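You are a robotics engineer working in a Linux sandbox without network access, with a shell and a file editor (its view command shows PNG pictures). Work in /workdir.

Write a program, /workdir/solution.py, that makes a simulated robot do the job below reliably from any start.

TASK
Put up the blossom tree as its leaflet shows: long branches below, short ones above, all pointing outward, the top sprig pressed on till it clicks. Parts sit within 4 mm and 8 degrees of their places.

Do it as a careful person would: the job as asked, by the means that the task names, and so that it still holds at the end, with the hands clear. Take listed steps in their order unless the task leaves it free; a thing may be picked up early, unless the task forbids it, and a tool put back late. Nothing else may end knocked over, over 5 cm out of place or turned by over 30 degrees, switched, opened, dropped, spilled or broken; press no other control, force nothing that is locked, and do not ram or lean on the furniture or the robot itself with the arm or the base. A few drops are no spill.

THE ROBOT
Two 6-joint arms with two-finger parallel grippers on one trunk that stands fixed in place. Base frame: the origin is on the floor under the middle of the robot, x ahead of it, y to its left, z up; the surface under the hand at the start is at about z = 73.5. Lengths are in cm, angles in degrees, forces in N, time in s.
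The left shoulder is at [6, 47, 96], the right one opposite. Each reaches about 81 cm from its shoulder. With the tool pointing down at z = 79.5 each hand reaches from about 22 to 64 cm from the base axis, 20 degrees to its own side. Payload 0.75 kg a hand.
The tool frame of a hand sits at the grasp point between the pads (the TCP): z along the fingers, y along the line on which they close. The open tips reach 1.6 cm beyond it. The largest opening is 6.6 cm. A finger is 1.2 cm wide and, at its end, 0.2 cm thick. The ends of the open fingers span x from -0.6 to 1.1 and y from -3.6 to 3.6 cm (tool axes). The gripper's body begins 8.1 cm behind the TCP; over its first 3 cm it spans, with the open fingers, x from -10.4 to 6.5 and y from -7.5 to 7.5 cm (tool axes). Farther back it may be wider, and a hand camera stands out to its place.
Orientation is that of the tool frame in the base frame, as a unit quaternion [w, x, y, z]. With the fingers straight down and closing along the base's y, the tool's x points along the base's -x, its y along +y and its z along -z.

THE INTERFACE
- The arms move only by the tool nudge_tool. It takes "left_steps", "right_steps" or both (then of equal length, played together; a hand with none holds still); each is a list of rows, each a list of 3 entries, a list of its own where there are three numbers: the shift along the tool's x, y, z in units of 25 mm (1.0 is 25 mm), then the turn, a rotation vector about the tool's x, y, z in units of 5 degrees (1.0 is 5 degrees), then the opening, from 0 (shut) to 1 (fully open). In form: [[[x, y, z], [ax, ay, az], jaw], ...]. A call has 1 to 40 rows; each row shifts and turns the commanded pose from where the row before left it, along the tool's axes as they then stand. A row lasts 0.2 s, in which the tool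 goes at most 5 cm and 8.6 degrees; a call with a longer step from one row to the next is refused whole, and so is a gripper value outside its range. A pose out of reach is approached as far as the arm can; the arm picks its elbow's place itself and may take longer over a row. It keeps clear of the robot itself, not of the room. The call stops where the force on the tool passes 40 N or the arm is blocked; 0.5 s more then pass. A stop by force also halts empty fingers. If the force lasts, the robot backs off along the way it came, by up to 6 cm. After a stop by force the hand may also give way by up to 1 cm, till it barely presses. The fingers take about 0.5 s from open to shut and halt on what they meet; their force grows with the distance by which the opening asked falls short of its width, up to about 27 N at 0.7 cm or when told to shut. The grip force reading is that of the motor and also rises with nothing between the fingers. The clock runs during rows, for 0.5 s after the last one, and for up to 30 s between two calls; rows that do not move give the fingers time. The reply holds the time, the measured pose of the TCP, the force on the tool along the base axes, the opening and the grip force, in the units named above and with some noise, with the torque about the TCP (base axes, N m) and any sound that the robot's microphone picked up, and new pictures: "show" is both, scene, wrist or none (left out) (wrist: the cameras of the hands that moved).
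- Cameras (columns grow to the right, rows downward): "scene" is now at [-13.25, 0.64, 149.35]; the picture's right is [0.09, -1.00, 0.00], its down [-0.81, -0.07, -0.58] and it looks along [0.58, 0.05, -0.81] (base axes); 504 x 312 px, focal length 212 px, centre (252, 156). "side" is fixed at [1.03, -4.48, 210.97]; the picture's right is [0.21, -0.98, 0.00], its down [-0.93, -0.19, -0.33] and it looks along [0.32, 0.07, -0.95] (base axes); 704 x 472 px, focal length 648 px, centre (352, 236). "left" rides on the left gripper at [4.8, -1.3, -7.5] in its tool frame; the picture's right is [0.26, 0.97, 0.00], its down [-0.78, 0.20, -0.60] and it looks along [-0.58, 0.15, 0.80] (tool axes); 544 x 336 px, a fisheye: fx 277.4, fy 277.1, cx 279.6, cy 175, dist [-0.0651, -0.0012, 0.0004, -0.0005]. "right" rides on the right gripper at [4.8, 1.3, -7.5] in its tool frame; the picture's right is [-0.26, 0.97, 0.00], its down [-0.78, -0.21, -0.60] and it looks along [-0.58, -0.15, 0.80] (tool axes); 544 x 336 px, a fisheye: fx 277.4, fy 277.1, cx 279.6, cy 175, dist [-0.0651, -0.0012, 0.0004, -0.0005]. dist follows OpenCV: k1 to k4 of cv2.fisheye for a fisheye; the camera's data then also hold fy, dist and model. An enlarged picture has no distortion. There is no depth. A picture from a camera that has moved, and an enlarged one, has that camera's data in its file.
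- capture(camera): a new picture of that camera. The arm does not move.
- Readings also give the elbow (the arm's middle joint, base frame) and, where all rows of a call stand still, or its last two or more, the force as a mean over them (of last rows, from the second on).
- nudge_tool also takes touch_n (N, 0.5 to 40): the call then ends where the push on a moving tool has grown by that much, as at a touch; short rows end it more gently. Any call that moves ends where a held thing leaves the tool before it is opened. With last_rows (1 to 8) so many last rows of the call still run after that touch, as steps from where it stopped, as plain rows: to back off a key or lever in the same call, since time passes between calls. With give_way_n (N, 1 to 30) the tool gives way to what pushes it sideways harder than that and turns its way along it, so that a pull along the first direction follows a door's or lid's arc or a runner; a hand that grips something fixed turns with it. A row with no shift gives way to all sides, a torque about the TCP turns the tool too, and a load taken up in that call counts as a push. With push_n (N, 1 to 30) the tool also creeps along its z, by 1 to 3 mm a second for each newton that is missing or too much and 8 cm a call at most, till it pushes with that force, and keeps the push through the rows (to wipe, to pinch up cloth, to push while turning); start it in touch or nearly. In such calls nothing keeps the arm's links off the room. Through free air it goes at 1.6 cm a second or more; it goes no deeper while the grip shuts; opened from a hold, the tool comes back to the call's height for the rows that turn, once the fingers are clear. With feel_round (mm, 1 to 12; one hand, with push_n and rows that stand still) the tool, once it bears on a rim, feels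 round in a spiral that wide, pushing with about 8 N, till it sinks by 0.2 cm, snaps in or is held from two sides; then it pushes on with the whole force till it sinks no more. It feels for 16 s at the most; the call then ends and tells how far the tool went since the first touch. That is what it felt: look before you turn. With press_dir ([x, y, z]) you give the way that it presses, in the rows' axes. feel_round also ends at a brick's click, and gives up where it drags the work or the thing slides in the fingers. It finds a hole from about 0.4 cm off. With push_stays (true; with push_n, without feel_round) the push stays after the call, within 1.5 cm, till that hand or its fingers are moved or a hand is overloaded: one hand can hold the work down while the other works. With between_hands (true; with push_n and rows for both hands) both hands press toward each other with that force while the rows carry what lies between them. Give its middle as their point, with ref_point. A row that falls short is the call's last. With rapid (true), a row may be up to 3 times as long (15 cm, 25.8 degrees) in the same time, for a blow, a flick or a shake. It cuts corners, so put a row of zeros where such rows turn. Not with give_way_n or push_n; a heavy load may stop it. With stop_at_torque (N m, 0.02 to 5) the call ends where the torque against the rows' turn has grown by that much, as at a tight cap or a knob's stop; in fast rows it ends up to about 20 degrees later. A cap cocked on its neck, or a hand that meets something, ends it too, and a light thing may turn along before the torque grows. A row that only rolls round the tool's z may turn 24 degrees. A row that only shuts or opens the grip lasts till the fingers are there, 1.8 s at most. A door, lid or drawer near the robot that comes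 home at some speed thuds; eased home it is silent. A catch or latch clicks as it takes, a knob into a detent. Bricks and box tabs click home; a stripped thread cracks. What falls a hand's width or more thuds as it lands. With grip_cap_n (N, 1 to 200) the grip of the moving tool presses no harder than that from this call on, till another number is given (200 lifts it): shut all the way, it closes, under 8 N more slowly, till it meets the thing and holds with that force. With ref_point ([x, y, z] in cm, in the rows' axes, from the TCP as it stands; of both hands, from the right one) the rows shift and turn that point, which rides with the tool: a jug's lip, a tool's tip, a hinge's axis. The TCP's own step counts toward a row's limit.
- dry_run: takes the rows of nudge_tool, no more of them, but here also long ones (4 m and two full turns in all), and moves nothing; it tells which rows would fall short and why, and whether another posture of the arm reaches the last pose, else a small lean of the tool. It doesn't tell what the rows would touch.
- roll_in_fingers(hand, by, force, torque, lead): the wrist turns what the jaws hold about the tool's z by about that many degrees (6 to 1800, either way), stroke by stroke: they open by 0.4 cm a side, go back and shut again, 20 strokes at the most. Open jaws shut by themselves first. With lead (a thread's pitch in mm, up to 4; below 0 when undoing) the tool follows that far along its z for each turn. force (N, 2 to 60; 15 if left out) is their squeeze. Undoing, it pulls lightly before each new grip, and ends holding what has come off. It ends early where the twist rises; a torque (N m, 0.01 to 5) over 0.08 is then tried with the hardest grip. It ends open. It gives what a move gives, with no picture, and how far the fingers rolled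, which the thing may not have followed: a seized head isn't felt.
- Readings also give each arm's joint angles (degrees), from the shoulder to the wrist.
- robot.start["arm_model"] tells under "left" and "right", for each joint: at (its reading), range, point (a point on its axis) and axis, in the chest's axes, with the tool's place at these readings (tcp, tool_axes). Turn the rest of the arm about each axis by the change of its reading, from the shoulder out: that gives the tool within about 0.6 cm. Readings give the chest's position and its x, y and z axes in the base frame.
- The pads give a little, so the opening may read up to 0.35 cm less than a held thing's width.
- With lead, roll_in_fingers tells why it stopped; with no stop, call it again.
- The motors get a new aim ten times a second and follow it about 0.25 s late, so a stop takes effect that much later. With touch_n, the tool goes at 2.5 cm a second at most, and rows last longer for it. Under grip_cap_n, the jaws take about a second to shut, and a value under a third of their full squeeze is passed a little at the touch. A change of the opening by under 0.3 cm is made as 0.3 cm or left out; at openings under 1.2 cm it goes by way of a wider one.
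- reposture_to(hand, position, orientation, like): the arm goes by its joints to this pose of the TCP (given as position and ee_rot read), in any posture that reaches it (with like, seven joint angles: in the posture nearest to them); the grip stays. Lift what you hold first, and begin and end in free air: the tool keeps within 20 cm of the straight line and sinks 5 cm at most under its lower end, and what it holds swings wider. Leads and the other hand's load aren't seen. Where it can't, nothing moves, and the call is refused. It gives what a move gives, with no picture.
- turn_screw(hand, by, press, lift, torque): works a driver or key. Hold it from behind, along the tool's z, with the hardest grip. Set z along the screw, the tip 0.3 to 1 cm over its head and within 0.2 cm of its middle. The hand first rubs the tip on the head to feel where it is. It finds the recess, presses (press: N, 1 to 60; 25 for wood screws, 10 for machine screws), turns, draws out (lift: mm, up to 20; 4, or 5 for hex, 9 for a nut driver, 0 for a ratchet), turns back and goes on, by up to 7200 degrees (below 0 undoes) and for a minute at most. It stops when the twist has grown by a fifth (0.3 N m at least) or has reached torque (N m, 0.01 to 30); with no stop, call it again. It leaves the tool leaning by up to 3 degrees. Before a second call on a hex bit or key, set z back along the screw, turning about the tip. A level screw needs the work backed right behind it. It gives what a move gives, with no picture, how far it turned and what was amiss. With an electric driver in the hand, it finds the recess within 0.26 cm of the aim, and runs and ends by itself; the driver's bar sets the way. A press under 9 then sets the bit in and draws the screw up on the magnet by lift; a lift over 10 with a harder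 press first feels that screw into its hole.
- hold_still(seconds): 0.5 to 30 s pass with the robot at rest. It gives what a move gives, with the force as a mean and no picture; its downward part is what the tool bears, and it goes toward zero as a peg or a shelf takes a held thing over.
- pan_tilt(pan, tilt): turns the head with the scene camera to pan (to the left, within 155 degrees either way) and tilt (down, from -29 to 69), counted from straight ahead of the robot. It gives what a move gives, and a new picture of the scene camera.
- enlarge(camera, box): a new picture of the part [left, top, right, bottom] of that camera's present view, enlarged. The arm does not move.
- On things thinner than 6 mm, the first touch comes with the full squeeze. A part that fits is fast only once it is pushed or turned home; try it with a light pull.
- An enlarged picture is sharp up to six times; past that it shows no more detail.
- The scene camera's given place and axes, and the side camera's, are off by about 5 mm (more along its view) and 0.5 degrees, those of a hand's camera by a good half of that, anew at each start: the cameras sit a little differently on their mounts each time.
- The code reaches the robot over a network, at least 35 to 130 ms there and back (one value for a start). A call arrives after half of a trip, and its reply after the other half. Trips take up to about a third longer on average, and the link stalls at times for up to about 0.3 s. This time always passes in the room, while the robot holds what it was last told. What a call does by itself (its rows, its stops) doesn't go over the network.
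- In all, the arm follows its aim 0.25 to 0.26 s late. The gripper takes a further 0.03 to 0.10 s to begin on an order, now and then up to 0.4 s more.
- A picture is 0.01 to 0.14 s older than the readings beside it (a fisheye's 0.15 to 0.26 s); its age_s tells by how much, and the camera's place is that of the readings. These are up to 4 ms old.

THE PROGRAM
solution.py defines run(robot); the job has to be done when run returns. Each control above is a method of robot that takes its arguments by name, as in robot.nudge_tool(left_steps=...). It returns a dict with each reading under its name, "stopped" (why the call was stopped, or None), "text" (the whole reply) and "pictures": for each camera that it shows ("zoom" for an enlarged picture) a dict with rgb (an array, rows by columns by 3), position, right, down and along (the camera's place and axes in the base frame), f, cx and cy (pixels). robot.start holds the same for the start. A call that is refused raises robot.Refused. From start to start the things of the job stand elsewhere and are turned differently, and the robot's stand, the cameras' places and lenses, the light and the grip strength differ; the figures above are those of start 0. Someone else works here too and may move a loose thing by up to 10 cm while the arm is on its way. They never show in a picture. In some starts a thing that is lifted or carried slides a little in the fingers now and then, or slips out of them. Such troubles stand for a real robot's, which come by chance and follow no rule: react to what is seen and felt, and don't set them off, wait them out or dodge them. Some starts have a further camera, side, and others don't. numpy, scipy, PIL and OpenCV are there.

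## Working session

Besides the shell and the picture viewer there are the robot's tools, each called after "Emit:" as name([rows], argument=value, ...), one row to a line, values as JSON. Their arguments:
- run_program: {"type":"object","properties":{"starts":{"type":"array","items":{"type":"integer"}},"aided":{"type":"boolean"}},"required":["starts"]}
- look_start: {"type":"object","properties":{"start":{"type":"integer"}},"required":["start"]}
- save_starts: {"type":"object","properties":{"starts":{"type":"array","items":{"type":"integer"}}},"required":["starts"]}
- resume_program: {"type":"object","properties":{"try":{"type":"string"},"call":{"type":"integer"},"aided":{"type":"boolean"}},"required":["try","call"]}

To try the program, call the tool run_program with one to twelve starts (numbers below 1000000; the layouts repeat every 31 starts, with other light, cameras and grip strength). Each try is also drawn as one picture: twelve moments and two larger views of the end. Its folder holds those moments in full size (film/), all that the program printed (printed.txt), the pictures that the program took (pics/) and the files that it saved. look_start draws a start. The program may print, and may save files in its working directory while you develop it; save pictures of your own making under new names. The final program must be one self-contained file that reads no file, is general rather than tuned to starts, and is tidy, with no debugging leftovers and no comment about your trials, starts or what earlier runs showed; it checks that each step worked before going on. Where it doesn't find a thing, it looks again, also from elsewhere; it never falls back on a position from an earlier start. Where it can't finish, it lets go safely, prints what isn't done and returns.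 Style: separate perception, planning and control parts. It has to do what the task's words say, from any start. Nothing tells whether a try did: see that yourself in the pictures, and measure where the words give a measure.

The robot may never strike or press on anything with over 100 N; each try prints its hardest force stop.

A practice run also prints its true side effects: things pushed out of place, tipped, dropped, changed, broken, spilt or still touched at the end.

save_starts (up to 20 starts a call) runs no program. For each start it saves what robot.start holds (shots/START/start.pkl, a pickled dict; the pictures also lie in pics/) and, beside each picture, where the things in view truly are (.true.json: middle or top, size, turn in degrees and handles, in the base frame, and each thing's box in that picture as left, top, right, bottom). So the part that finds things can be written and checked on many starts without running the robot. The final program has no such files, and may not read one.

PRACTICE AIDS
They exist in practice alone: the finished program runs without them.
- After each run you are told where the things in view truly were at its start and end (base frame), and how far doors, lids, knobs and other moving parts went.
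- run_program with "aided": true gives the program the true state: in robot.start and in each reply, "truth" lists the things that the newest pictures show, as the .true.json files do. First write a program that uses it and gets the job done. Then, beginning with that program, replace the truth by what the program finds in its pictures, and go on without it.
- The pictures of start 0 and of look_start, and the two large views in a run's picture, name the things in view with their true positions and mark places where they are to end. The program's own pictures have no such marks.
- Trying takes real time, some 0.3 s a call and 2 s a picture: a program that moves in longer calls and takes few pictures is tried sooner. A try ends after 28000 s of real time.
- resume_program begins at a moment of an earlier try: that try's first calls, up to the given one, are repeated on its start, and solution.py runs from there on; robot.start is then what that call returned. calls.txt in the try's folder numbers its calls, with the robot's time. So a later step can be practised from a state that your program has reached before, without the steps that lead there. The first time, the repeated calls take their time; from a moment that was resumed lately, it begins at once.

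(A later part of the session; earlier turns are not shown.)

```bash
cd /workdir && cat src/i_grasps.py src/j_eyes.py
```

```text
from h_motion import *

PLAY, BACK = 1.3, 4.5
ROUND, SQUARE, ACROSS = range(0, 180, 15), (0, 90), (0,)


def padded(opening):
    """Balls that fill a hand, with a margin that grows from the fingertips to its body."""
    balls = gripper(opening).balls.copy()
    balls[:, 3] += np.clip(-0.07 * balls[:, 2], 0, 0.5)
    return balls


class Grasp(NamedTuple):
    """A way to hold a thing; a rough one, by the blossoms, only serves to lay it down elsewhere."""
    tool: np.ndarray
    width: float
    point: np.ndarray
    site: int = 0
    cost: float = 0.0
    rough: bool = False


def own_gap(model, grasp):
    """How far a part stays from the hand that comes up to it and shuts, where it is not to be touched."""
    part = carry(inv(grasp.tool), model.shape.balls)
    coming = np.concatenate([part + [0, 0, back, 0] for back in (0, 1.5, 3)])
    gap = (gripper(grasp.width + PLAY).distance(coming[:, :3]) - coming[:, 3]).min()
    return gap if grasp.rough or gap < 0 else min(gap, (gripper(grasp.width + 0.5).distance(part[:, :3]) - part[:, 3]).min() + 0.25)


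class Grasps:
    """All the ways to hold one kind of part: as a list, and each of their fields as an array."""

    def __init__(self, model, sites, crowns):
        sites = [(*site, False) for site in sites]
        sites += [(point, axis, width, (30, 60, 90), (1.3, 0.6), 9.0, True) for point in crowns for axis in CROWN_AXES for width in (3.3, 5.3)]
        self.each = []
        for site, (point, axis, width, azimuths, depths, drawback, rough) in enumerate(sites):
            for azimuth, lean, depth in grid(azimuths, range(0, 360, 30 if rough else 15), depths):
                G = frame(point, axis, [1, 0.01, 0.01]) @ turn(2, azimuth) @ turn(1, lean) @ shift(z=depth - 1.6)
                grasp = Grasp(G, width, np.array(point, float), site, drawback + 0.8 * (depths[0] - depth), rough)
                gap = own_gap(model, grasp)
                if gap > 0.1:
                    self.each += [grasp._replace(tool=tool, cost=grasp.cost + 2 * max(0.45 - gap, 0)) for tool in (G, G @ turn(2, 180))]
        self.tool, self.width, self.point, self.site, self.cost, self.rough = (np.array(column) for column in zip(*self.each))
        self.firm = (~self.rough).sum()

    def beside(self, G, width, wanted):
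        """Drawback of each wanted firm grasp while another hand holds the part with G; infinite where the hands would meet."""
        cost, other = np.full(self.firm, np.inf), [(gripper(width + 0.6 * PLAY), G)]
        wanted = np.flatnonzero(wanted & (self.tool[:self.firm, :3, 2] @ G[:3, 2] < 0.6))
        for own in np.unique(self.width[wanted]):
            rows = wanted[self.width[wanted] == own]
            gap = clearance(other, carry(self.tool[rows], padded(own + PLAY)), 1.0)
            cost[rows] = np.where(gap > 0.3, 2.5 * (1 - gap) ** 2, np.inf)
        return cost

    @cached_property
    def pairs(self):
        """The same for every two firm grasps."""
        cost = np.array([self.beside(grasp.tool, grasp.width, self.site[:self.firm] > grasp.site) for grasp in self.each[:self.firm]], np.float32)
        return np.minimum(cost, cost.T)


CROWN_AXES = [[0, 0, 1], [0, 0, -1], [0, 1, 0], [0.8, 0.6, 0]]


@lru_cache(maxsize=None)
def grasps_for(model):
    """Each site has a point, an axis, a width, the azimuths of the closing line, depths for the fingertips and a drawback."""
    peg = ([0, 0, -1.3], UP, 0.8, SQUARE, (0.6,), 0.3)
    knob = ([0, 0, 1.3], UP, 1.4, ACROSS, (0.8, 0.4), 0.0)
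    sites = {"long": [knob, peg, ([1.7, 0, 1.73], [1, 0, 0.09], 1.04, ROUND, (0.6,), 0.7), ([3.0, 0, 1.94], [1, 0, 0.33], 0.97, ROUND, (0.55,), 1.2)],
             "short": [knob, peg, ([1.65, 0, 1.9], [1, 0, 0.45], 1.0, ROUND, (0.6, 0.35), 0.9)],
             "sprig": [([0, 0, 1.2], UP, CAP_WIDTH, ROUND, (0.9, 0.55), 0.0)],
             "trunk": [([0, 0, 14.6], UP, 2.15, ROUND, (0.9,), 0.0), ([0, 0, 1.3], UP, 1.6, SQUARE, (0.9,), 1.0)]
             + [(apply(T, [0, 0, -1]), UP, 1.46, (45, 135), (0.8,), 1.5) for T in SOCKETS[:4]]}
    crowns = {"long": [[7.0, 0.1, 4.0]], "short": [[4.1, 0.1, 4.1]], "sprig": [[0, 0, 5.3]], "trunk": []}
    return Grasps(model, sites[model.name], crowns[model.name])


def rim_grasps():
    """The ways to pinch the pot's rim, with the inner fingertip just on the moss."""
    points = [(turn(2, yaw) @ shift(along, 5.62, MOSS_TOP - 0.1)) for yaw in range(0, 360, 90) for along in (-3, 0, 3)]
    return [Grasp(T @ shift(z=0.6 * abs(np.sin(np.radians(lean)))) @ turn(1, 180 + lean) @ turn(2, flip) @ shift(z=-1.6), 0.45, T[:3, 3])
            for T in points for lean in range(-60, 61, 15) for flip in (0, 180)]
from g_world import *

HEAD_PAN, HEAD_TILT, TILE = -3, 50, (105, 65)
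GOOD_MATCH = 0.55
LEAST_EDGE = {"pot": 25, "trunk": 20, "long": 4.5, "short": 4.0, "sprig": 2.5}
AT_REST = spread([0.06, 0.06, 0.03], 0.6)


class Eyes:
    """Takes pictures, and finds and follows the things of the kit in them."""

    def __init__(self, robot, room):
        self.robot, self.room = robot, room
        self.lenses = {camera: robot.start["pictures"][camera] for camera in HANDS}
        self.tints = {camera: [] for camera in (*HANDS, "scene")}

    def turn_head(self, pan=0.0, tilt=0.0):
        self.lenses["scene"] = self.robot.pan_tilt(pan=HEAD_PAN + pan, tilt=HEAD_TILT + tilt)["pictures"]["scene"]

    def eye(self, camera):
        lens, room = self.lenses[camera], self.room
        base = room.tool(camera) @ camera_mount(camera) if camera in HANDS else frame(lens["position"], lens["along"], lens["right"])
        return base @ room.belief.value[camera]

    def spots(self, camera, points):
        """Where points lie in the camera's plain picture."""
        lens, X = self.lenses[camera], apply(inv(self.eye(camera)), points)
        radius = np.hypot(X[:, 0], X[:, 1]) + 1e-9
        angle = np.minimum(np.arctan2(radius, X[:, 2]), 1.4)
        bent = angle * (1 + lens["dist"][0] * angle ** 2 + lens["dist"][1] * angle ** 4) if camera in HANDS else np.tan(angle)
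        return [lens["cx"], lens["cy"]] + X[:, :2] * (lens["f"] * bent / radius)[:, None]

    def enlarge(self, camera, box):
        return self.robot.enlarge(camera=camera, box=[int(edge) for edge in box])["pictures"]["zoom"]

    def view(self, camera, picture, distance):
        tint = board_tint(picture["rgb"])
        self.tints[camera] += [] if tint is None else [tint]
        tint = np.median(self.tints[camera] or self.tints["scene"] or [BOARD_TINT], 0)
        return View(picture, camera, tint, distance, dict(self.room.joints), dict(self.room.openings))

    def shoot(self, camera, centre, radius):
        """An enlarged view of a ball of the room, in a list; empty if the camera does not face it."""
        eye, size = self.eye(camera), np.array(self.lenses[camera]["rgb"].shape[1::-1])
        distance = apply(inv(eye), centre)[2]
        if distance < 3:
            return []
        spots = self.spots(camera, apply(frame(centre, centre - eye[:3, 3], eye[:3, 0]), circle(radius, 0)))
        rim = [60, 0] if camera in HANDS else [0, 0]
        low, high = np.maximum(spots.min(0), rim), np.minimum(spots.max(0), size - rim)
        if (high - low).min() < 20:
            return []
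        return [self.view(camera, self.enlarge(camera, np.r_[low, high]), distance)]

    def panorama(self):
        """The whole table in one sharp view, joined from enlarged tiles of the scene camera."""
        spots = self.spots("scene", grid([22, 82], [-48, 40], [74, 84]))
        low, high = np.maximum(spots.min(0), 0), np.minimum(spots.max(0), self.lenses["scene"]["rgb"].shape[1::-1])
        corners = grid(*[np.linspace(a, b - size, int(np.ceil((b - a) / (size - 1)))).astype(int) for a, b, size in zip(low, high, TILE)])
        tiles = [self.enlarge("scene", np.r_[corner, corner + TILE]) for corner in corners]
        centres = np.array([[tile["cx"], tile["cy"]] for tile in tiles])
        centre = centres.max(0)
        size = (centre - centres.min(0) + tiles[0]["rgb"].shape[1::-1]).astype(int)
        rgb = np.zeros((size[1], size[0], 3), np.uint8)
        for tile, offset in zip(tiles, centre - centres):
            cv2.warpAffine(tile["rgb"], np.c_[np.eye(2), offset], size.tolist(), rgb, cv2.INTER_LINEAR, cv2.BORDER_TRANSPARENT)
        return self.view("scene", {**tiles[0], "rgb": rgb, "cx": centre[0], "cy": centre[1]}, 98)

    def shots(self, views):
        return [(view, self.room.belief.camera(view)) for view in views]

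    def fronts(self, view, without):
        """What may stand in front of a thing in this view."""
        return self.room.things(without, view.joints) + self.room.hands(HANDS, view.joints, view.openings)

    def screens(self, views, without):
        return [view.screen(self.fronts(view, without) + [(BLOCKS, self.room.place(self.room.board))], camera) for view, camera in self.shots(views)]

    def best_fit(self, views, guesses, screens, prior=None):
        """Of guesses (model, pose), the one whose edges and colours suit best: score, model, pose, and edge lengths."""
        shots, fits = self.shots(views), []
        for model, T in guesses:
            T, (matched, open_) = snap(model, shots, T, screens)
            score = agreement(model, shots, T[None], 0.15)[0] + 0.5 * matched - 0.15 * open_ + (prior or self.gravity(model))(T[None])[0]
            fits.append((score, model, T, np.array([matched, open_])))
        return max(fits, key=lambda fit: fit[0])

    def near(self, belief, views, body, screens):
        """The best pose for a body within its doubt."""
        model, T = body.form, belief.place(body, views[-1].joints)
        middle, A = apply(T, model.shape.middle), belief.sway(views[-1], body)
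        doubt = A @ belief.cov @ A.T + np.diag(spread(0.06, 0.4) ** 2)
        firmness = np.linalg.inv(doubt)

        def prior(poses):
            d = np.c_[apply(poses, [model.shape.middle])[:, 0] - middle, rotvec(poses[:, :3, :3] @ T[:3, :3].T)]
            return -0.4 * np.sqrt(np.einsum("ni,ij,nj->n", d, firmness, d) + 4)

        fit = self.best_fit(views, [(model, T)], screens, prior)
        if fit[3][0] < 0.78 * fit[3][1]:
            for view, camera in self.shots(views):
                view.uncover()
                view.cover(self.fronts(view, [body]), camera, apply(inv(camera), middle)[2] - 1, -0.05)
            steps = RANDOM.multivariate_normal(np.zeros(6), doubt, 2000) * RANDOM.uniform(0, 2, (2000, 1))
            poses = jiggle(np.repeat(T[None], len(steps), 0), model.shape.middle, steps)
            poses, _ = climb(model, self.shots(views), poses, prior, np.minimum(np.sqrt(np.diag(doubt)), spread(0.5, 9)), 15)
            fit = max(fit, self.best_fit(views, [(model, guess) for guess in poses[:3]], screens, prior), key=lambda fit: fit[0])
        return fit[2]

    def observe(self, views, *bodies):
        """Refine the poses of bodies from views; returns those that were found where they were thought to be."""
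        room = self.room
        if not views:
            return []
        for body in bodies:
            squashed = body.model is SPRIG and body.hand and room.openings[body.hand] < CAP_WIDTH - 0.2
            body.form = SPRIG.squeezed(room.belief.value[body][1, :3], (room.openings[body.hand] + 0.12) / CAP_WIDTH) if squashed else body.model
        screens = {body: self.screens(views, [body]) for body in bodies}
        guesses = {body: self.near(room.belief, views, body, screens[body]) for body in bodies}
        pairs = [(view, body, hides) for body in bodies for view, hides in zip(views, screens[body])]
        while pairs:
            belief, lengths = room.belief.trace(pairs, guesses)
            good = (lengths[:, 0] > 0.35 * lengths[:, 1]) & (lengths[:, 0] > 1)
            for body in bodies:
                own = np.array([pair[1] is body for pair in pairs])
                matched, open_ = lengths[own].sum(0)
                good &= ~own | (matched > max(GOOD_MATCH * open_, LEAST_EDGE[body.model.name]))
            if good.all():
                room.belief = belief
                break
            pairs = [pair for pair, keep in zip(pairs, good) if keep]
        return [body for body in bodies if any(pair[1] is body for pair in pairs)]

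    def presence(self, views, body):
        """How much of the body (cm2) the colours show where it is thought to be, less what they show to be otherwise."""
        self.clear_known(views, [body])
        return agreement(body.model, self.shots(views), self.room.place(body)[None], 0.15)[0] if views else 0.0

    def find_board(self, view):
        t, (x, y) = np.linspace(-1, 1, 14), BOARD_HALF
        rim = np.r_[np.c_[np.full(14, -x), y * t], np.c_[25 * t - 6, np.full(14, y)], np.c_[25 * t - 6, np.full(14, -y)]]
        outward = np.repeat([[-1, 0], [0, 1], [0, -1]], 14, 0)
        X = np.r_[np.c_[rim - outward, np.zeros(len(rim))], np.c_[rim + 1.2 * outward, np.full(len(rim), TABLE_TOP - BOARD_TOP)]]
        poses = upright(grid(np.arange(46, 76, 0.7), np.arange(-22, 16, 0.7), [BOARD_TOP], np.arange(-7.5, 8, 1.5)))
        contrast = view.blurred(view.layer("board") - view.layer("table") - view.layer("bark"), 0.7)
        seen = view.read(contrast[None], 0, view.pixel(apply(inv(self.room.belief.camera(view)) @ poses, X)))
        score = seen[:, :len(rim)].mean(1) - seen[:, len(rim):].mean(1)
        if score.max() > 0.6:
            board, T = self.room.board, poses[score.argmax()]
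            self.room.belief.put(board, T, spread([1, 1, 0.02], [0.02, 0.02, 1]))
            self.room.belief, _ = self.room.belief.trace([(view, board, None)], {board: T}, (1, 0.6, 0.3, 0.2))

    def field(self, heights):
        """Points of a grid over the board and the table round it, outside the leaflet."""
        X = grid(np.arange(-37, 22, 0.5), np.arange(-48, 45, 0.5), heights)
        return apply(self.room.place(self.room.board), X[(X[:, 0] < 10) | (np.abs(X[:, 1]) > 21)])

    def resting(self, model, turns, spot, eye):
        """Poses that rest on the board with the model's coloured part where the eye sees the spot."""
        T, balls, heart = turns.copy(), carry(turns, model.shape.balls), apply(turns, [model.heart])[:, 0]
        height = BOARD_TOP - 0.2 - (balls[..., 2] - balls[..., 3]).min(-1) + heart[:, 2]
        T[:, :3, 3] = eye + (spot - eye) * ((height - eye[2]) / (spot[2] - eye[2]))[:, None] - heart
        return T

    def gravity(self, model):
        def prior(T):
            gap = 0 * T[:, 0, 0] if model is TRUNK and self.room.planted else self.room.floor_gap(model, T)
            return -3 * np.maximum(-gap - 0.3, 0) - 1.5 * np.clip(gap - 0.3, 0, 3)
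        return prior

    def clear_known(self, views, without=()):
        for view, camera in self.shots(views):
            view.uncover()
            view.cover(self.fronts(view, without) + [(LEAFLET, self.room.place(self.room.board))], camera)

    def adopt(self, views, body, fit, sigma):
        """Take a fitted pose for the body's, if its edges bear that out."""
        _, _, T, (matched, open_) = fit
        self.room.belief.put(body, T, sigma)
        return matched > GOOD_MATCH * open_ and bool(self.observe(views, body))

    def find_pot(self, views):
        pot, shots = self.room.pot, self.shots(views)
        self.room.forget(pot)
        self.clear_known(views)
        for spot in patches(shots, "moss", self.field([MOSS_TOP]), 3, 2):
            around = np.arange(-3, 3.1, 0.5)
            poses = upright(grid(spot[0] + around, spot[1] + around, [BOARD_TOP], np.arange(-45, 45, 5)))
            poses, _ = climb(POT, shots, poses, lambda T: 0, spread([0.5, 0.5, 0], [0, 0, 6]), 15)
            fit = self.best_fit(views, [(POT, T) for T in poses[:2]], self.screens(views, [pot]))
            level = upright([[*fit[2][:2, 3], BOARD_TOP, yaw_of(fit[2])]])[0]
            if self.adopt(views, pot, (0, POT, level, fit[3]), spread([0.6, 0.6, 0.03], [0.1, 0.1, 4])):
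                return
        self.room.forget(pot)

    def find_trunk(self, views):
        room, shots = self.room, self.shots(views)
        room.forget(room.trunk)
        self.clear_known(views)
        standing = np.array([turn(2, yaw) for yaw in range(0, 360, 8)])
        if room.planted and room.known(room.pot):
            poses = room.place(room.pot) @ np.array(TRUNK_SEATS)
        else:
            spots = patches(shots, "socket", self.field([3, 6, 9, 12] if len(views) > 1 else [8]), 0.7, 7)
            if not spots:
                return
            spot, around = np.median(spots, 0), np.arange(-4, 4.1, 1)
            poses = []
            for turns, offsets in ((standing, around), (all_turns()[np.abs(all_turns()[:, 2, 2]) < 0.6], around[1::2])):
                resting = self.resting(TRUNK, turns, spot, shots[0][1][:3, 3])
                poses += list(climb(TRUNK, shots, np.concatenate([shift(x, y) @ resting for x, y in grid(offsets, offsets)]), self.gravity(TRUNK))[0][:2])
            poses = [climb(TRUNK, shots, (T @ turn(2, 90 * k))[None], self.gravity(TRUNK), keep=6)[0][0] for T in poses for k in range(4)]
            poses = np.array(poses)[np.argsort(-agreement(TRUNK, shots, np.array(poses), 0.15))[:5]]
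        fit = self.best_fit(views, [(TRUNK, T) for T in poses], self.screens(views, [room.trunk, "mounted"]))
        if not self.adopt(views, room.trunk, fit, spread(0.5, 4)):
            room.forget(room.trunk)

    def hanging(self, point, spot):
        """Poses in all orientations with a point of the thing at the spot."""
        poses = all_turns().copy()
        poses[:, :3, 3] = spot - apply(poses, [point])[:, 0]
        return poses

    def blossom_guesses(self, shots, spot):
        """For each kind of part, likely poses with its blossoms at the spot."""
        guesses, stands = [], self.room.place(self.room.board) @ STANDS
        for model in (LONG, SHORT, SPRIG):
            poses = self.hanging(model.heart, spot) if len(shots) > 1 else self.resting(model, all_turns(), spot, shots[0][1][:3, 3])
            guesses += [(model, T) for T in climb(model, shots, poses, self.gravity(model))[0][:3]]
            if model is not SPRIG:
                score = agreement(model, shots, stands, 0.4) - 99 * (np.linalg.norm(apply(stands, [model.heart])[:, 0] - spot, axis=1) > 8)
                guesses += [(model, stands[score.argmax()])] * int(score.max() > 0)
        return guesses

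    def peg_guesses(self, shots, spot):
        poses = self.hanging([0, 0, -BRANCH_PEG / 2], spot)
        return [(model, T) for model in (LONG, SHORT) for T in climb(model, shots, poses, self.gravity(model), spread(0.2, 9))[0][:2]]

    def find_parts(self, views, centre=None, radius=7.5):
        """Find loose parts anew: the unsure and unknown ones from one far view, or all round a point from close views.

        Returns the parts whose edges the close views bear out."""
        room, shots, close = self.room, self.shots(views), centre is not None
        old = [(part, room.place(part)) for part in room.loose() if (norm(room.middle(part) - centre) < radius if close else not part.sure)]
        X = centre + grid(*[np.arange(-radius, radius, 0.5)] * 3) if close else self.field([2])
        X = X[(np.linalg.norm((X - centre)[:, :2], axis=1) < radius) & (X[:, 2] > TABLE_TOP)] if close else X
        lots, found = [[(part.model, T)] for part, T in old], []
        for part, _ in old:
            room.forget(part)
        for _ in range(2):
            self.clear_known(views)
            lots += [self.blossom_guesses(shots, spot) for spot in patches(shots, "bloom", X, 1.5, 3 if close else 12)]
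            lots += [self.peg_guesses(shots, spot) for spot in patches(shots, "peg", X, 0.35, 2 * close)]
            screens = self.screens(views, [])
            for _, model, T, _ in sorted((self.best_fit(views, lot, screens) for lot in lots), key=lambda fit: -fit[0]):
                whole, blossoms = (agreement(model, shots, T[None], 0.15, paint)[0] for paint in (None, "bloom"))
                if whole > 1.5 and blossoms > 0.3 and clearance(room.things(), carry(T, model.shape.balls), 0) > -0.9:
                    found.append(room.add(model, T, spread(0.4, 6)))
                    for view, camera in shots:
                        view.cover([(model.shape, T)], camera)
            lots = []
        for part, T in old:
            if agreement(part.model, shots, T[None], 0.15)[0] > -1 and clearance(room.things(), carry(T, part.model.shape.balls), 0) > -0.5:
                room.add(part.model, T, spread(0.4, 6)).failures = part.failures
        for part in found:
            part.sure = close and bool(self.observe(views, part))
        return [part for part in found if part.sure]
```

```bash
cd /workdir && cat src/k_control.py src/l_plan.py
```

```text
from j_eyes import *
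from i_grasps import *

# A joint rests off its command by a sag, and by a friction band against its last move; both grow with its load.
SAG, SAG_SLOPE = np.radians([0, -0.12, 0, 0, 0, 0]), np.radians([0, -0.85, -0.95, -5.8, -3.5, 0])
BAND, BAND_SLOPE = np.radians([0.23, 0.18, 0.2, 0.09, 0.07, 0.15]), np.radians([0, 0.37, 0.35, 0.8, 0.7, 0])
CARRIED = np.array([[1.2, 1, 1], [1.2, 1, 1], [0, 1, 1], [0, 0, 1], [0, 0, 1], [0, 0, 1]])
STIFFNESS = np.array([70.0, 500.0, 400.0, 22.0, 70.0, 12.0]) * 100


def lag(hand, q):
    """The sag and the friction band of each joint."""
    T, axes, points = chain(hand, q)
    masses = np.stack([points[2], points[3], apply(T, [-1, 0, -12])])
    load = -(np.cross(axes[:, None], masses - points[:, None])[..., 2] * CARRIED).sum(1) / 100
    return SAG + SAG_SLOPE * load, BAND + BAND_SLOPE * np.abs(load)


class Arm:
    """Drives one arm in joint space, allowing for the sag and friction of its soft joints."""

    def __init__(self, robot, room, hand):
        self.robot, self.room, self.hand = robot, room, hand
        self.take(robot.start)
        self.asked, self.extra, self.aim, self.adrift = FULL_OPENING, np.zeros(6), self.read, True

    def take(self, reply):
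        """Keep a reply's readings; the joint readings are refined by the finer reading of the position."""
        for hand in HANDS:
            q = np.radians(np.delete(reply[hand + "_joint angles"], 2))
            tcp = forward(hand, q)[:3, 3]
            J = jacobian(hand, q, tcp)[:3]
            self.room.joints[hand] = q + J.T @ np.linalg.solve(J @ J.T + 400 * np.eye(3), reply[hand + "_position"] - tcp)
            self.room.openings[hand] = reply[hand + "_grip_width"]
        self.reply = reply

    @property
    def read(self):
        return self.room.joints[self.hand]

    @property
    def q(self):
        return self.room.posture(self.hand)

    @property
    def tool(self):
        return self.room.tool(self.hand)

    def rows(self, aims, pace):
        """Rows of the robot's steps that lead the command through these joint angles."""
        rows, last = [], self.aim
        for aim in aims:
            count = 1 + int(np.abs(aim - last).max() / np.radians(11 * pace))
            while True:
                T = forward(self.hand, np.linspace(last, aim, count + 1))
                step = inv(T[:-1]) @ T[1:]
                turns = np.degrees(rotvec(step[:, :3, :3]))
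                excess = max(np.linalg.norm(step[:, :3, 3], axis=1).max() / 4.0, np.linalg.norm(turns, axis=1).max() / 8.4) / pace
                if excess <= 1:
                    break
                count = max(count + 1, int(count * excess))
            rows += [[(s[:3, 3] / 2.5).tolist(), (w / 5).tolist(), self.asked / FULL_OPENING] for s, w in zip(step, turns)]
            last = aim
        return rows

    def command(self, aims, pace=1.0, rest=0):
        rows = self.rows(list(aims) + [aims[-1]] * rest, pace)
        for first in range(0, len(rows), 40):
            self.take(self.robot.nudge_tool(**{self.hand + "_steps": rows[first:first + 40]}))
            if self.reply["stopped"]:
                self.aim, self.extra, self.adrift = self.read + lag(self.hand, self.read)[0], np.zeros(6), True
                raise Setback(f"the {self.hand} arm stopped: {self.reply['stopped']}")
        self.aim = np.array(aims[-1])

    def learn(self, before, sense):
        """Take the lag of the joints that slid freely as a correction of the model."""
        sag, band = lag(self.hand, self.read)
        sliding = (self.read - before) * sense > np.radians(0.08)
        self.extra = np.where(sliding, self.aim - self.read - sag - sense * band, self.extra)

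    def follow(self, path, pace=1.0, rest=1, corners=False, free=True, force=None):
        """Go through joint waypoints, the first being where the arm is; a force (point, vector) is led in on the way."""
        path, before = np.array(path) - self.room.belief.value["joints", self.hand], self.read
        count = len(path) - 1
        ahead = path[np.minimum(np.arange(count) + (1 if corners else 3), count)] - path[:-1]
        ahead[-1] = path[-1] - path[max(count - (1 if corners else 3), 0)]
        sense = np.clip(ahead / np.radians(0.06), -1, 1)
        sag, band = np.swapaxes([lag(self.hand, q) for q in path[1:]], 0, 1)
        aims = path[1:] + sag + sense * band + self.extra
        if force is not None:
            aims += np.linspace(0, 1, count + 1)[1:, None] * (force[1] @ jacobian(self.hand, self.q, force[0])[:3]) / STIFFNESS
        self.command(np.repeat(aims, 2, 0)[:-1] if corners else aims, pace, rest)
        if free:
            self.learn(before, np.trunc(sense[-1]))

    def slide(self, goal, step=0.6, **options):
        """Move the tool in a straight line."""
        self.follow(line(self.hand, self.q, goal, step), **options)

    def settle(self, goal, point=(0, 0, 0), tolerance=0.07, tries=5):
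        """Correct the joints one by one until a point of the tool is where the goal pose has it."""
        for _ in range(tries):
            far, angle = apart(self.tool, goal, point)
            if far < tolerance and angle < 8 * tolerance or far > 1.5:
                break
            at, before, weight = apply(self.tool, point), self.read, np.array([1, 1, 1, 6, 6, 6.0])
            J = jacobian(self.hand, self.q, at) * weight[:, None]
            error = np.r_[apply(goal, point) - at, rotvec(goal[:3, :3] @ self.tool[:3, :3].T)] * weight
            step = np.linalg.solve(J.T @ J + np.diag([30, 60, 40, 0.5, 2, 0.5]), J.T @ error)
            step[np.abs(step) * np.linalg.norm(J, axis=0) < 0.2 * tolerance] = 0
            sag, band = lag(self.hand, self.read)
            sense, lead = np.sign(step), self.aim - self.read - sag - self.extra
            self.command([self.read + sag + self.extra + np.where(sense * lead > band, lead, sense * band) + step], rest=1)
            self.learn(before, sense)
        return apart(self.tool, goal, point)[0]

    def grip(self, opening, rest=2):
        self.asked = min(opening, FULL_OPENING)
        self.command([self.aim], rest=rest)
        return self.room.openings[self.hand]

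    def anchor(self):
        """Make the robot's command agree with ours again, where the arm is; only in free air."""
        self.aim, self.extra = self.read + lag(self.hand, self.read)[0], np.zeros(6)
        T, angles = forward(self.hand, self.aim), np.degrees(self.aim).tolist()
        quaternion = np.roll(Rotation.from_matrix(T[:3, :3]).as_quat(), 1)
        self.take(self.robot.reposture_to(hand=self.hand, position=T[:3, 3].tolist(), orientation=quaternion.tolist(),
                                          like=angles[:2] + [0.0] + angles[2:]))
        self.adrift = False
from k_control import *

HAND_OVER, LIFT, HOVER = 3.0, 3.0, 1.2
DEPTH = {"trunk": MOSS_TOP - TRUNK_SEAT[2, 3], "long": BRANCH_PEG, "short": BRANCH_PEG, "sprig": PIN_TOP - TRUNK_TOP}


def strain(q, slack=0.0):
    """Drawback of working in these postures; infinite near a limit or with a straight wrist."""
    margin = np.degrees(np.concatenate([np.minimum(q - JOINT_LOW, JOINT_HIGH - q), np.abs(q[..., 4:5]) - np.radians(5)], -1))
    return np.where(margin.min(-1) < 2.5 - 2 * slack, np.inf, 1.5 * np.square(np.maximum(1 - margin / 18, 0)).sum(-1))


def action_costs(hand, now, things, tools, widths, slack=0.0):
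    """For rows of tool poses to go through, with the fingers opened for a width: the drawback and the first posture."""
    q = np.moveaxis(inverse(hand, tools), -2, 1)
    cost = strain(q, slack).max(-1) + np.where(np.ptp(q, axis=2).max(-1) > 0.7, np.inf, travel(now, q[:, :, 0]) / 250)
    q, cost = q[np.arange(len(q)), cost.argmin(1)], cost.min(1)
    gap, least = np.ones(len(q)), 0.15 - 0.2 * slack
    for width in np.unique(widths):
        reach, balls = Reach(hand, things, width + PLAY), padded(width + PLAY)
        for moment in range(tools.shape[1]):
            rows = np.flatnonzero((widths == width) & (gap > least) & np.isfinite(cost))
            if len(rows):
                gap[rows] = np.minimum(gap[rows], clearance(things, carry(tools[rows, moment], balls), 1.0))
                if moment in (0, tools.shape[1] - 1):
                    gap[rows] = np.minimum(gap[rows], reach.arm_gap(q[rows, moment], 1.5) - 0.3)
    return np.where(gap > least, cost + 2.5 * (1 - gap) ** 2, np.inf), q[:, 0]


def approach(tools):
    """The tool poses of a grasp or a release: backed off, half way, lifted, and at the thing."""
    return np.stack([tools @ shift(z=-BACK), tools @ shift(z=-BACK / 2), shift(z=LIFT) @ tools, tools], 1)


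class Planner:
    """Chooses grasps, hand-overs and seats."""

    def __init__(self, room):
        self.room, self.misses = room, []

    def scenery(self, *without):
        """All but the arms; the fingertips may brush the board."""
        return self.room.things(without) + self.room.furniture(sunk=0.3)

    def host(self, model):
        return self.room.pot if model is TRUNK else self.room.trunk

    def put_costs(self, hand, model, things, seat, holds, widths, slack=0.0):
        tools, high = seat @ holds, DEPTH[model.name] + HOVER
        moments = [shift(z=high) @ tools, shift(z=high / 2) @ tools, tools @ shift(z=-BACK), tools @ shift(z=-BACK / 2), tools]
        return action_costs(hand, self.room.posture(hand), things, np.stack(moments, 1), widths, slack)

    def all_puts(self, model, things, seat):
        """The drawback of each grasp (columns) of each hand (rows) for setting a part on its seat."""
        grasps = grasps_for(model)
        return np.array([self.put_costs(hand, model, things, seat, grasps.tool, grasps.width)[0] + grasps.cost for hand in HANDS])

    def ease(self, pot, trunk, places, filled):
        """The least drawback of filling each of these places of a tree that stands so."""
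        room, costs = self.room, []
        for index in places:
            model, seat = PLACES[index]
            things = [(POT.shape, pot), (TRUNK.shape, trunk)] + [(PLACES[k][0].shape, trunk @ PLACES[k][1]) for k in filled if k != index]
            costs.append(min(self.all_puts(model, things + room.furniture(), trunk @ seat).min(), 9))
        return np.array(costs)

    def seats(self, model):
        """Where the next part of this kind may go: drawback, number of the place, and pose in its host's frame."""
        room = self.room
        pot = room.place(room.pot)
        if model is TRUNK:
            seats = [turn(2, 90 * k) @ TRUNK_SEAT for k in range(4)]
            costs = np.array([self.ease(pot, pot @ seat, range(4, 7), range(7)).sum() for seat in seats])
            return [(0.5 * (cost - costs.min()), None, seat) for cost, seat in zip(costs, seats)]
        if model is SPRIG:
            return [(0.4 * bool(angle), 7, PLACES[7][1] @ turn(2, angle)) for angle in range(0, 360, 18)]
        free = [k for k, place in enumerate(PLACES) if place[0] is model and k not in room.mounted]
        last = self.ease(pot, room.place(room.trunk), free, [*room.mounted, *free])
        loss = last - self.ease(pot, room.place(room.trunk), free, room.mounted)
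        return [(loss.max() - own, k, PLACES[k][1]) for own, k in zip(loss, free)]

    def outlook(self, model, seats, without):
        """The drawback still to come, with hand-overs, once a hand (rows) has a part with a grasp (columns)."""
        grasps, things, host = grasps_for(model), self.scenery(*without), self.room.place(self.host(model))
        ahead = np.min([drawback + self.all_puts(model, things, host @ seat) for drawback, _, seat in seats], 0)
        for _ in range(3):
            ahead = np.minimum(ahead, HAND_OVER + 0.5 * grasps.cost + (grasps.pairs + ahead[::-1, None]).min(-1))
        return ahead

    def pick_costs(self, hand, body):
        room, grasps = self.room, grasps_for(body.model)
        cost, q = action_costs(hand, room.posture(hand), self.scenery(body), approach(room.place(body) @ grasps.tool), grasps.width)
        return cost + 0.3 * grasps.cost, q

    def best_pick(self, bodies, ahead):
        """The body, the hand, the grasp and the posture to begin with; with no way onward, any grasp, to set it down anew."""
        best = (np.inf,)
        for body in bodies:
            for hand, onward in zip(HANDS, ahead):
                cost, q = self.pick_costs(hand, body)
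                misses = sum(norm(spot - self.room.middle(body)) < 3 for spot in self.misses)
                cost = cost + np.minimum(onward, 25) + misses * RANDOM.uniform(2, 4, len(cost))
                best = min(best, (cost.min(), body, hand, cost.argmin(), q[cost.argmin()]), key=lambda choice: choice[0])
        return best[1:] or None

    def best_put(self, body, seats, width):
        """For a part as it is held: the drawback, the number of the place, the seat, and the posture over it."""
        hold, things, host = inv(self.room.belief.value[body])[None], self.scenery(body), self.room.place(self.host(body.model))
        choices = []
        for drawback, index, seat in seats:
            cost, q = self.put_costs(body.hand, body.model, things, host @ seat, hold, np.array([width]), slack=1.0)
            choices.append((drawback + cost[0], index, seat, q[0]))
        return min(choices, key=lambda choice: choice[0])

    def takes(self, body, ahead, width):
        """The drawback of each grasp with which the other hand could take the part over."""
        grasps, hold = grasps_for(body.model), inv(self.room.belief.value[body])
        onward = ahead[HANDS.index(OTHER[body.hand])]
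        far = np.linalg.norm(grasps.point - apply(hold, [0, 0, 0.9]), axis=1) > 1.2
        return HAND_OVER + grasps.beside(hold, width, np.isfinite(onward) & far) + onward

    def meeting(self, body, grasp, width):
        """Postures, over the board and low, in which one hand offers the part and the other comes up to it."""
        room, giver, taker, grasps = self.room, body.hand, OTHER[body.hand], grasps_for(body.model)
        board, things, T = room.place(room.board), self.scenery(body), np.tile(all_turns(), (3, 1, 1))
        spots = RANDOM.uniform([-30, -22, 9], [0, 22, 34], (len(T), 3))
        T[:, :3, 3] = apply(board, spots) - apply(T, [body.model.shape.middle])[:, 0]
        giving, taking = T @ inv(room.belief.value[body]), T @ grasps.tool[grasp]
        cost = 0.05 * spots[:, 2] + 0.12 * np.maximum(-22 - spots[:, 0], 0)
        for hand, tools in ((giver, giving), (taker, taking)):
            q = inverse(hand, tools)
            cost = cost + (strain(q) + travel(room.posture(hand), q) / 150).min(1)
        order = np.argsort(cost)[:min(400, np.isfinite(cost).sum())]
        order = order[clearance(things, carry(T[order], body.model.shape.balls)) > SAFE_GAP] if len(order) else order
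        if not len(order):
            return None
        backed = [np.stack([tools[order] @ shift(z=-back) for back in backs], 1) for tools, backs in ((giving, (0, BACK)), (taking, (BACK, 0)))]
        (give, offered), (take, poised) = (action_costs(hand, room.posture(hand), things, tools, np.full(len(order), wide))
                                           for hand, tools, wide in zip((giver, taker), backed, (width, grasps.width[grasp])))
        total = cost[order] + give + take
        for k in np.argsort(total)[:min(20, np.isfinite(total).sum())]:
            arms = [Reach(hand, things + [(arm_shape(OTHER[hand], other), np.eye(4))], 2).gap(q)
                    for hand, q, other in ((giver, offered[k], poised[k]), (taker, poised[k], offered[k]))]
            if min(arms) > 1.5:
                return offered[k], poised[k]
        return None
```

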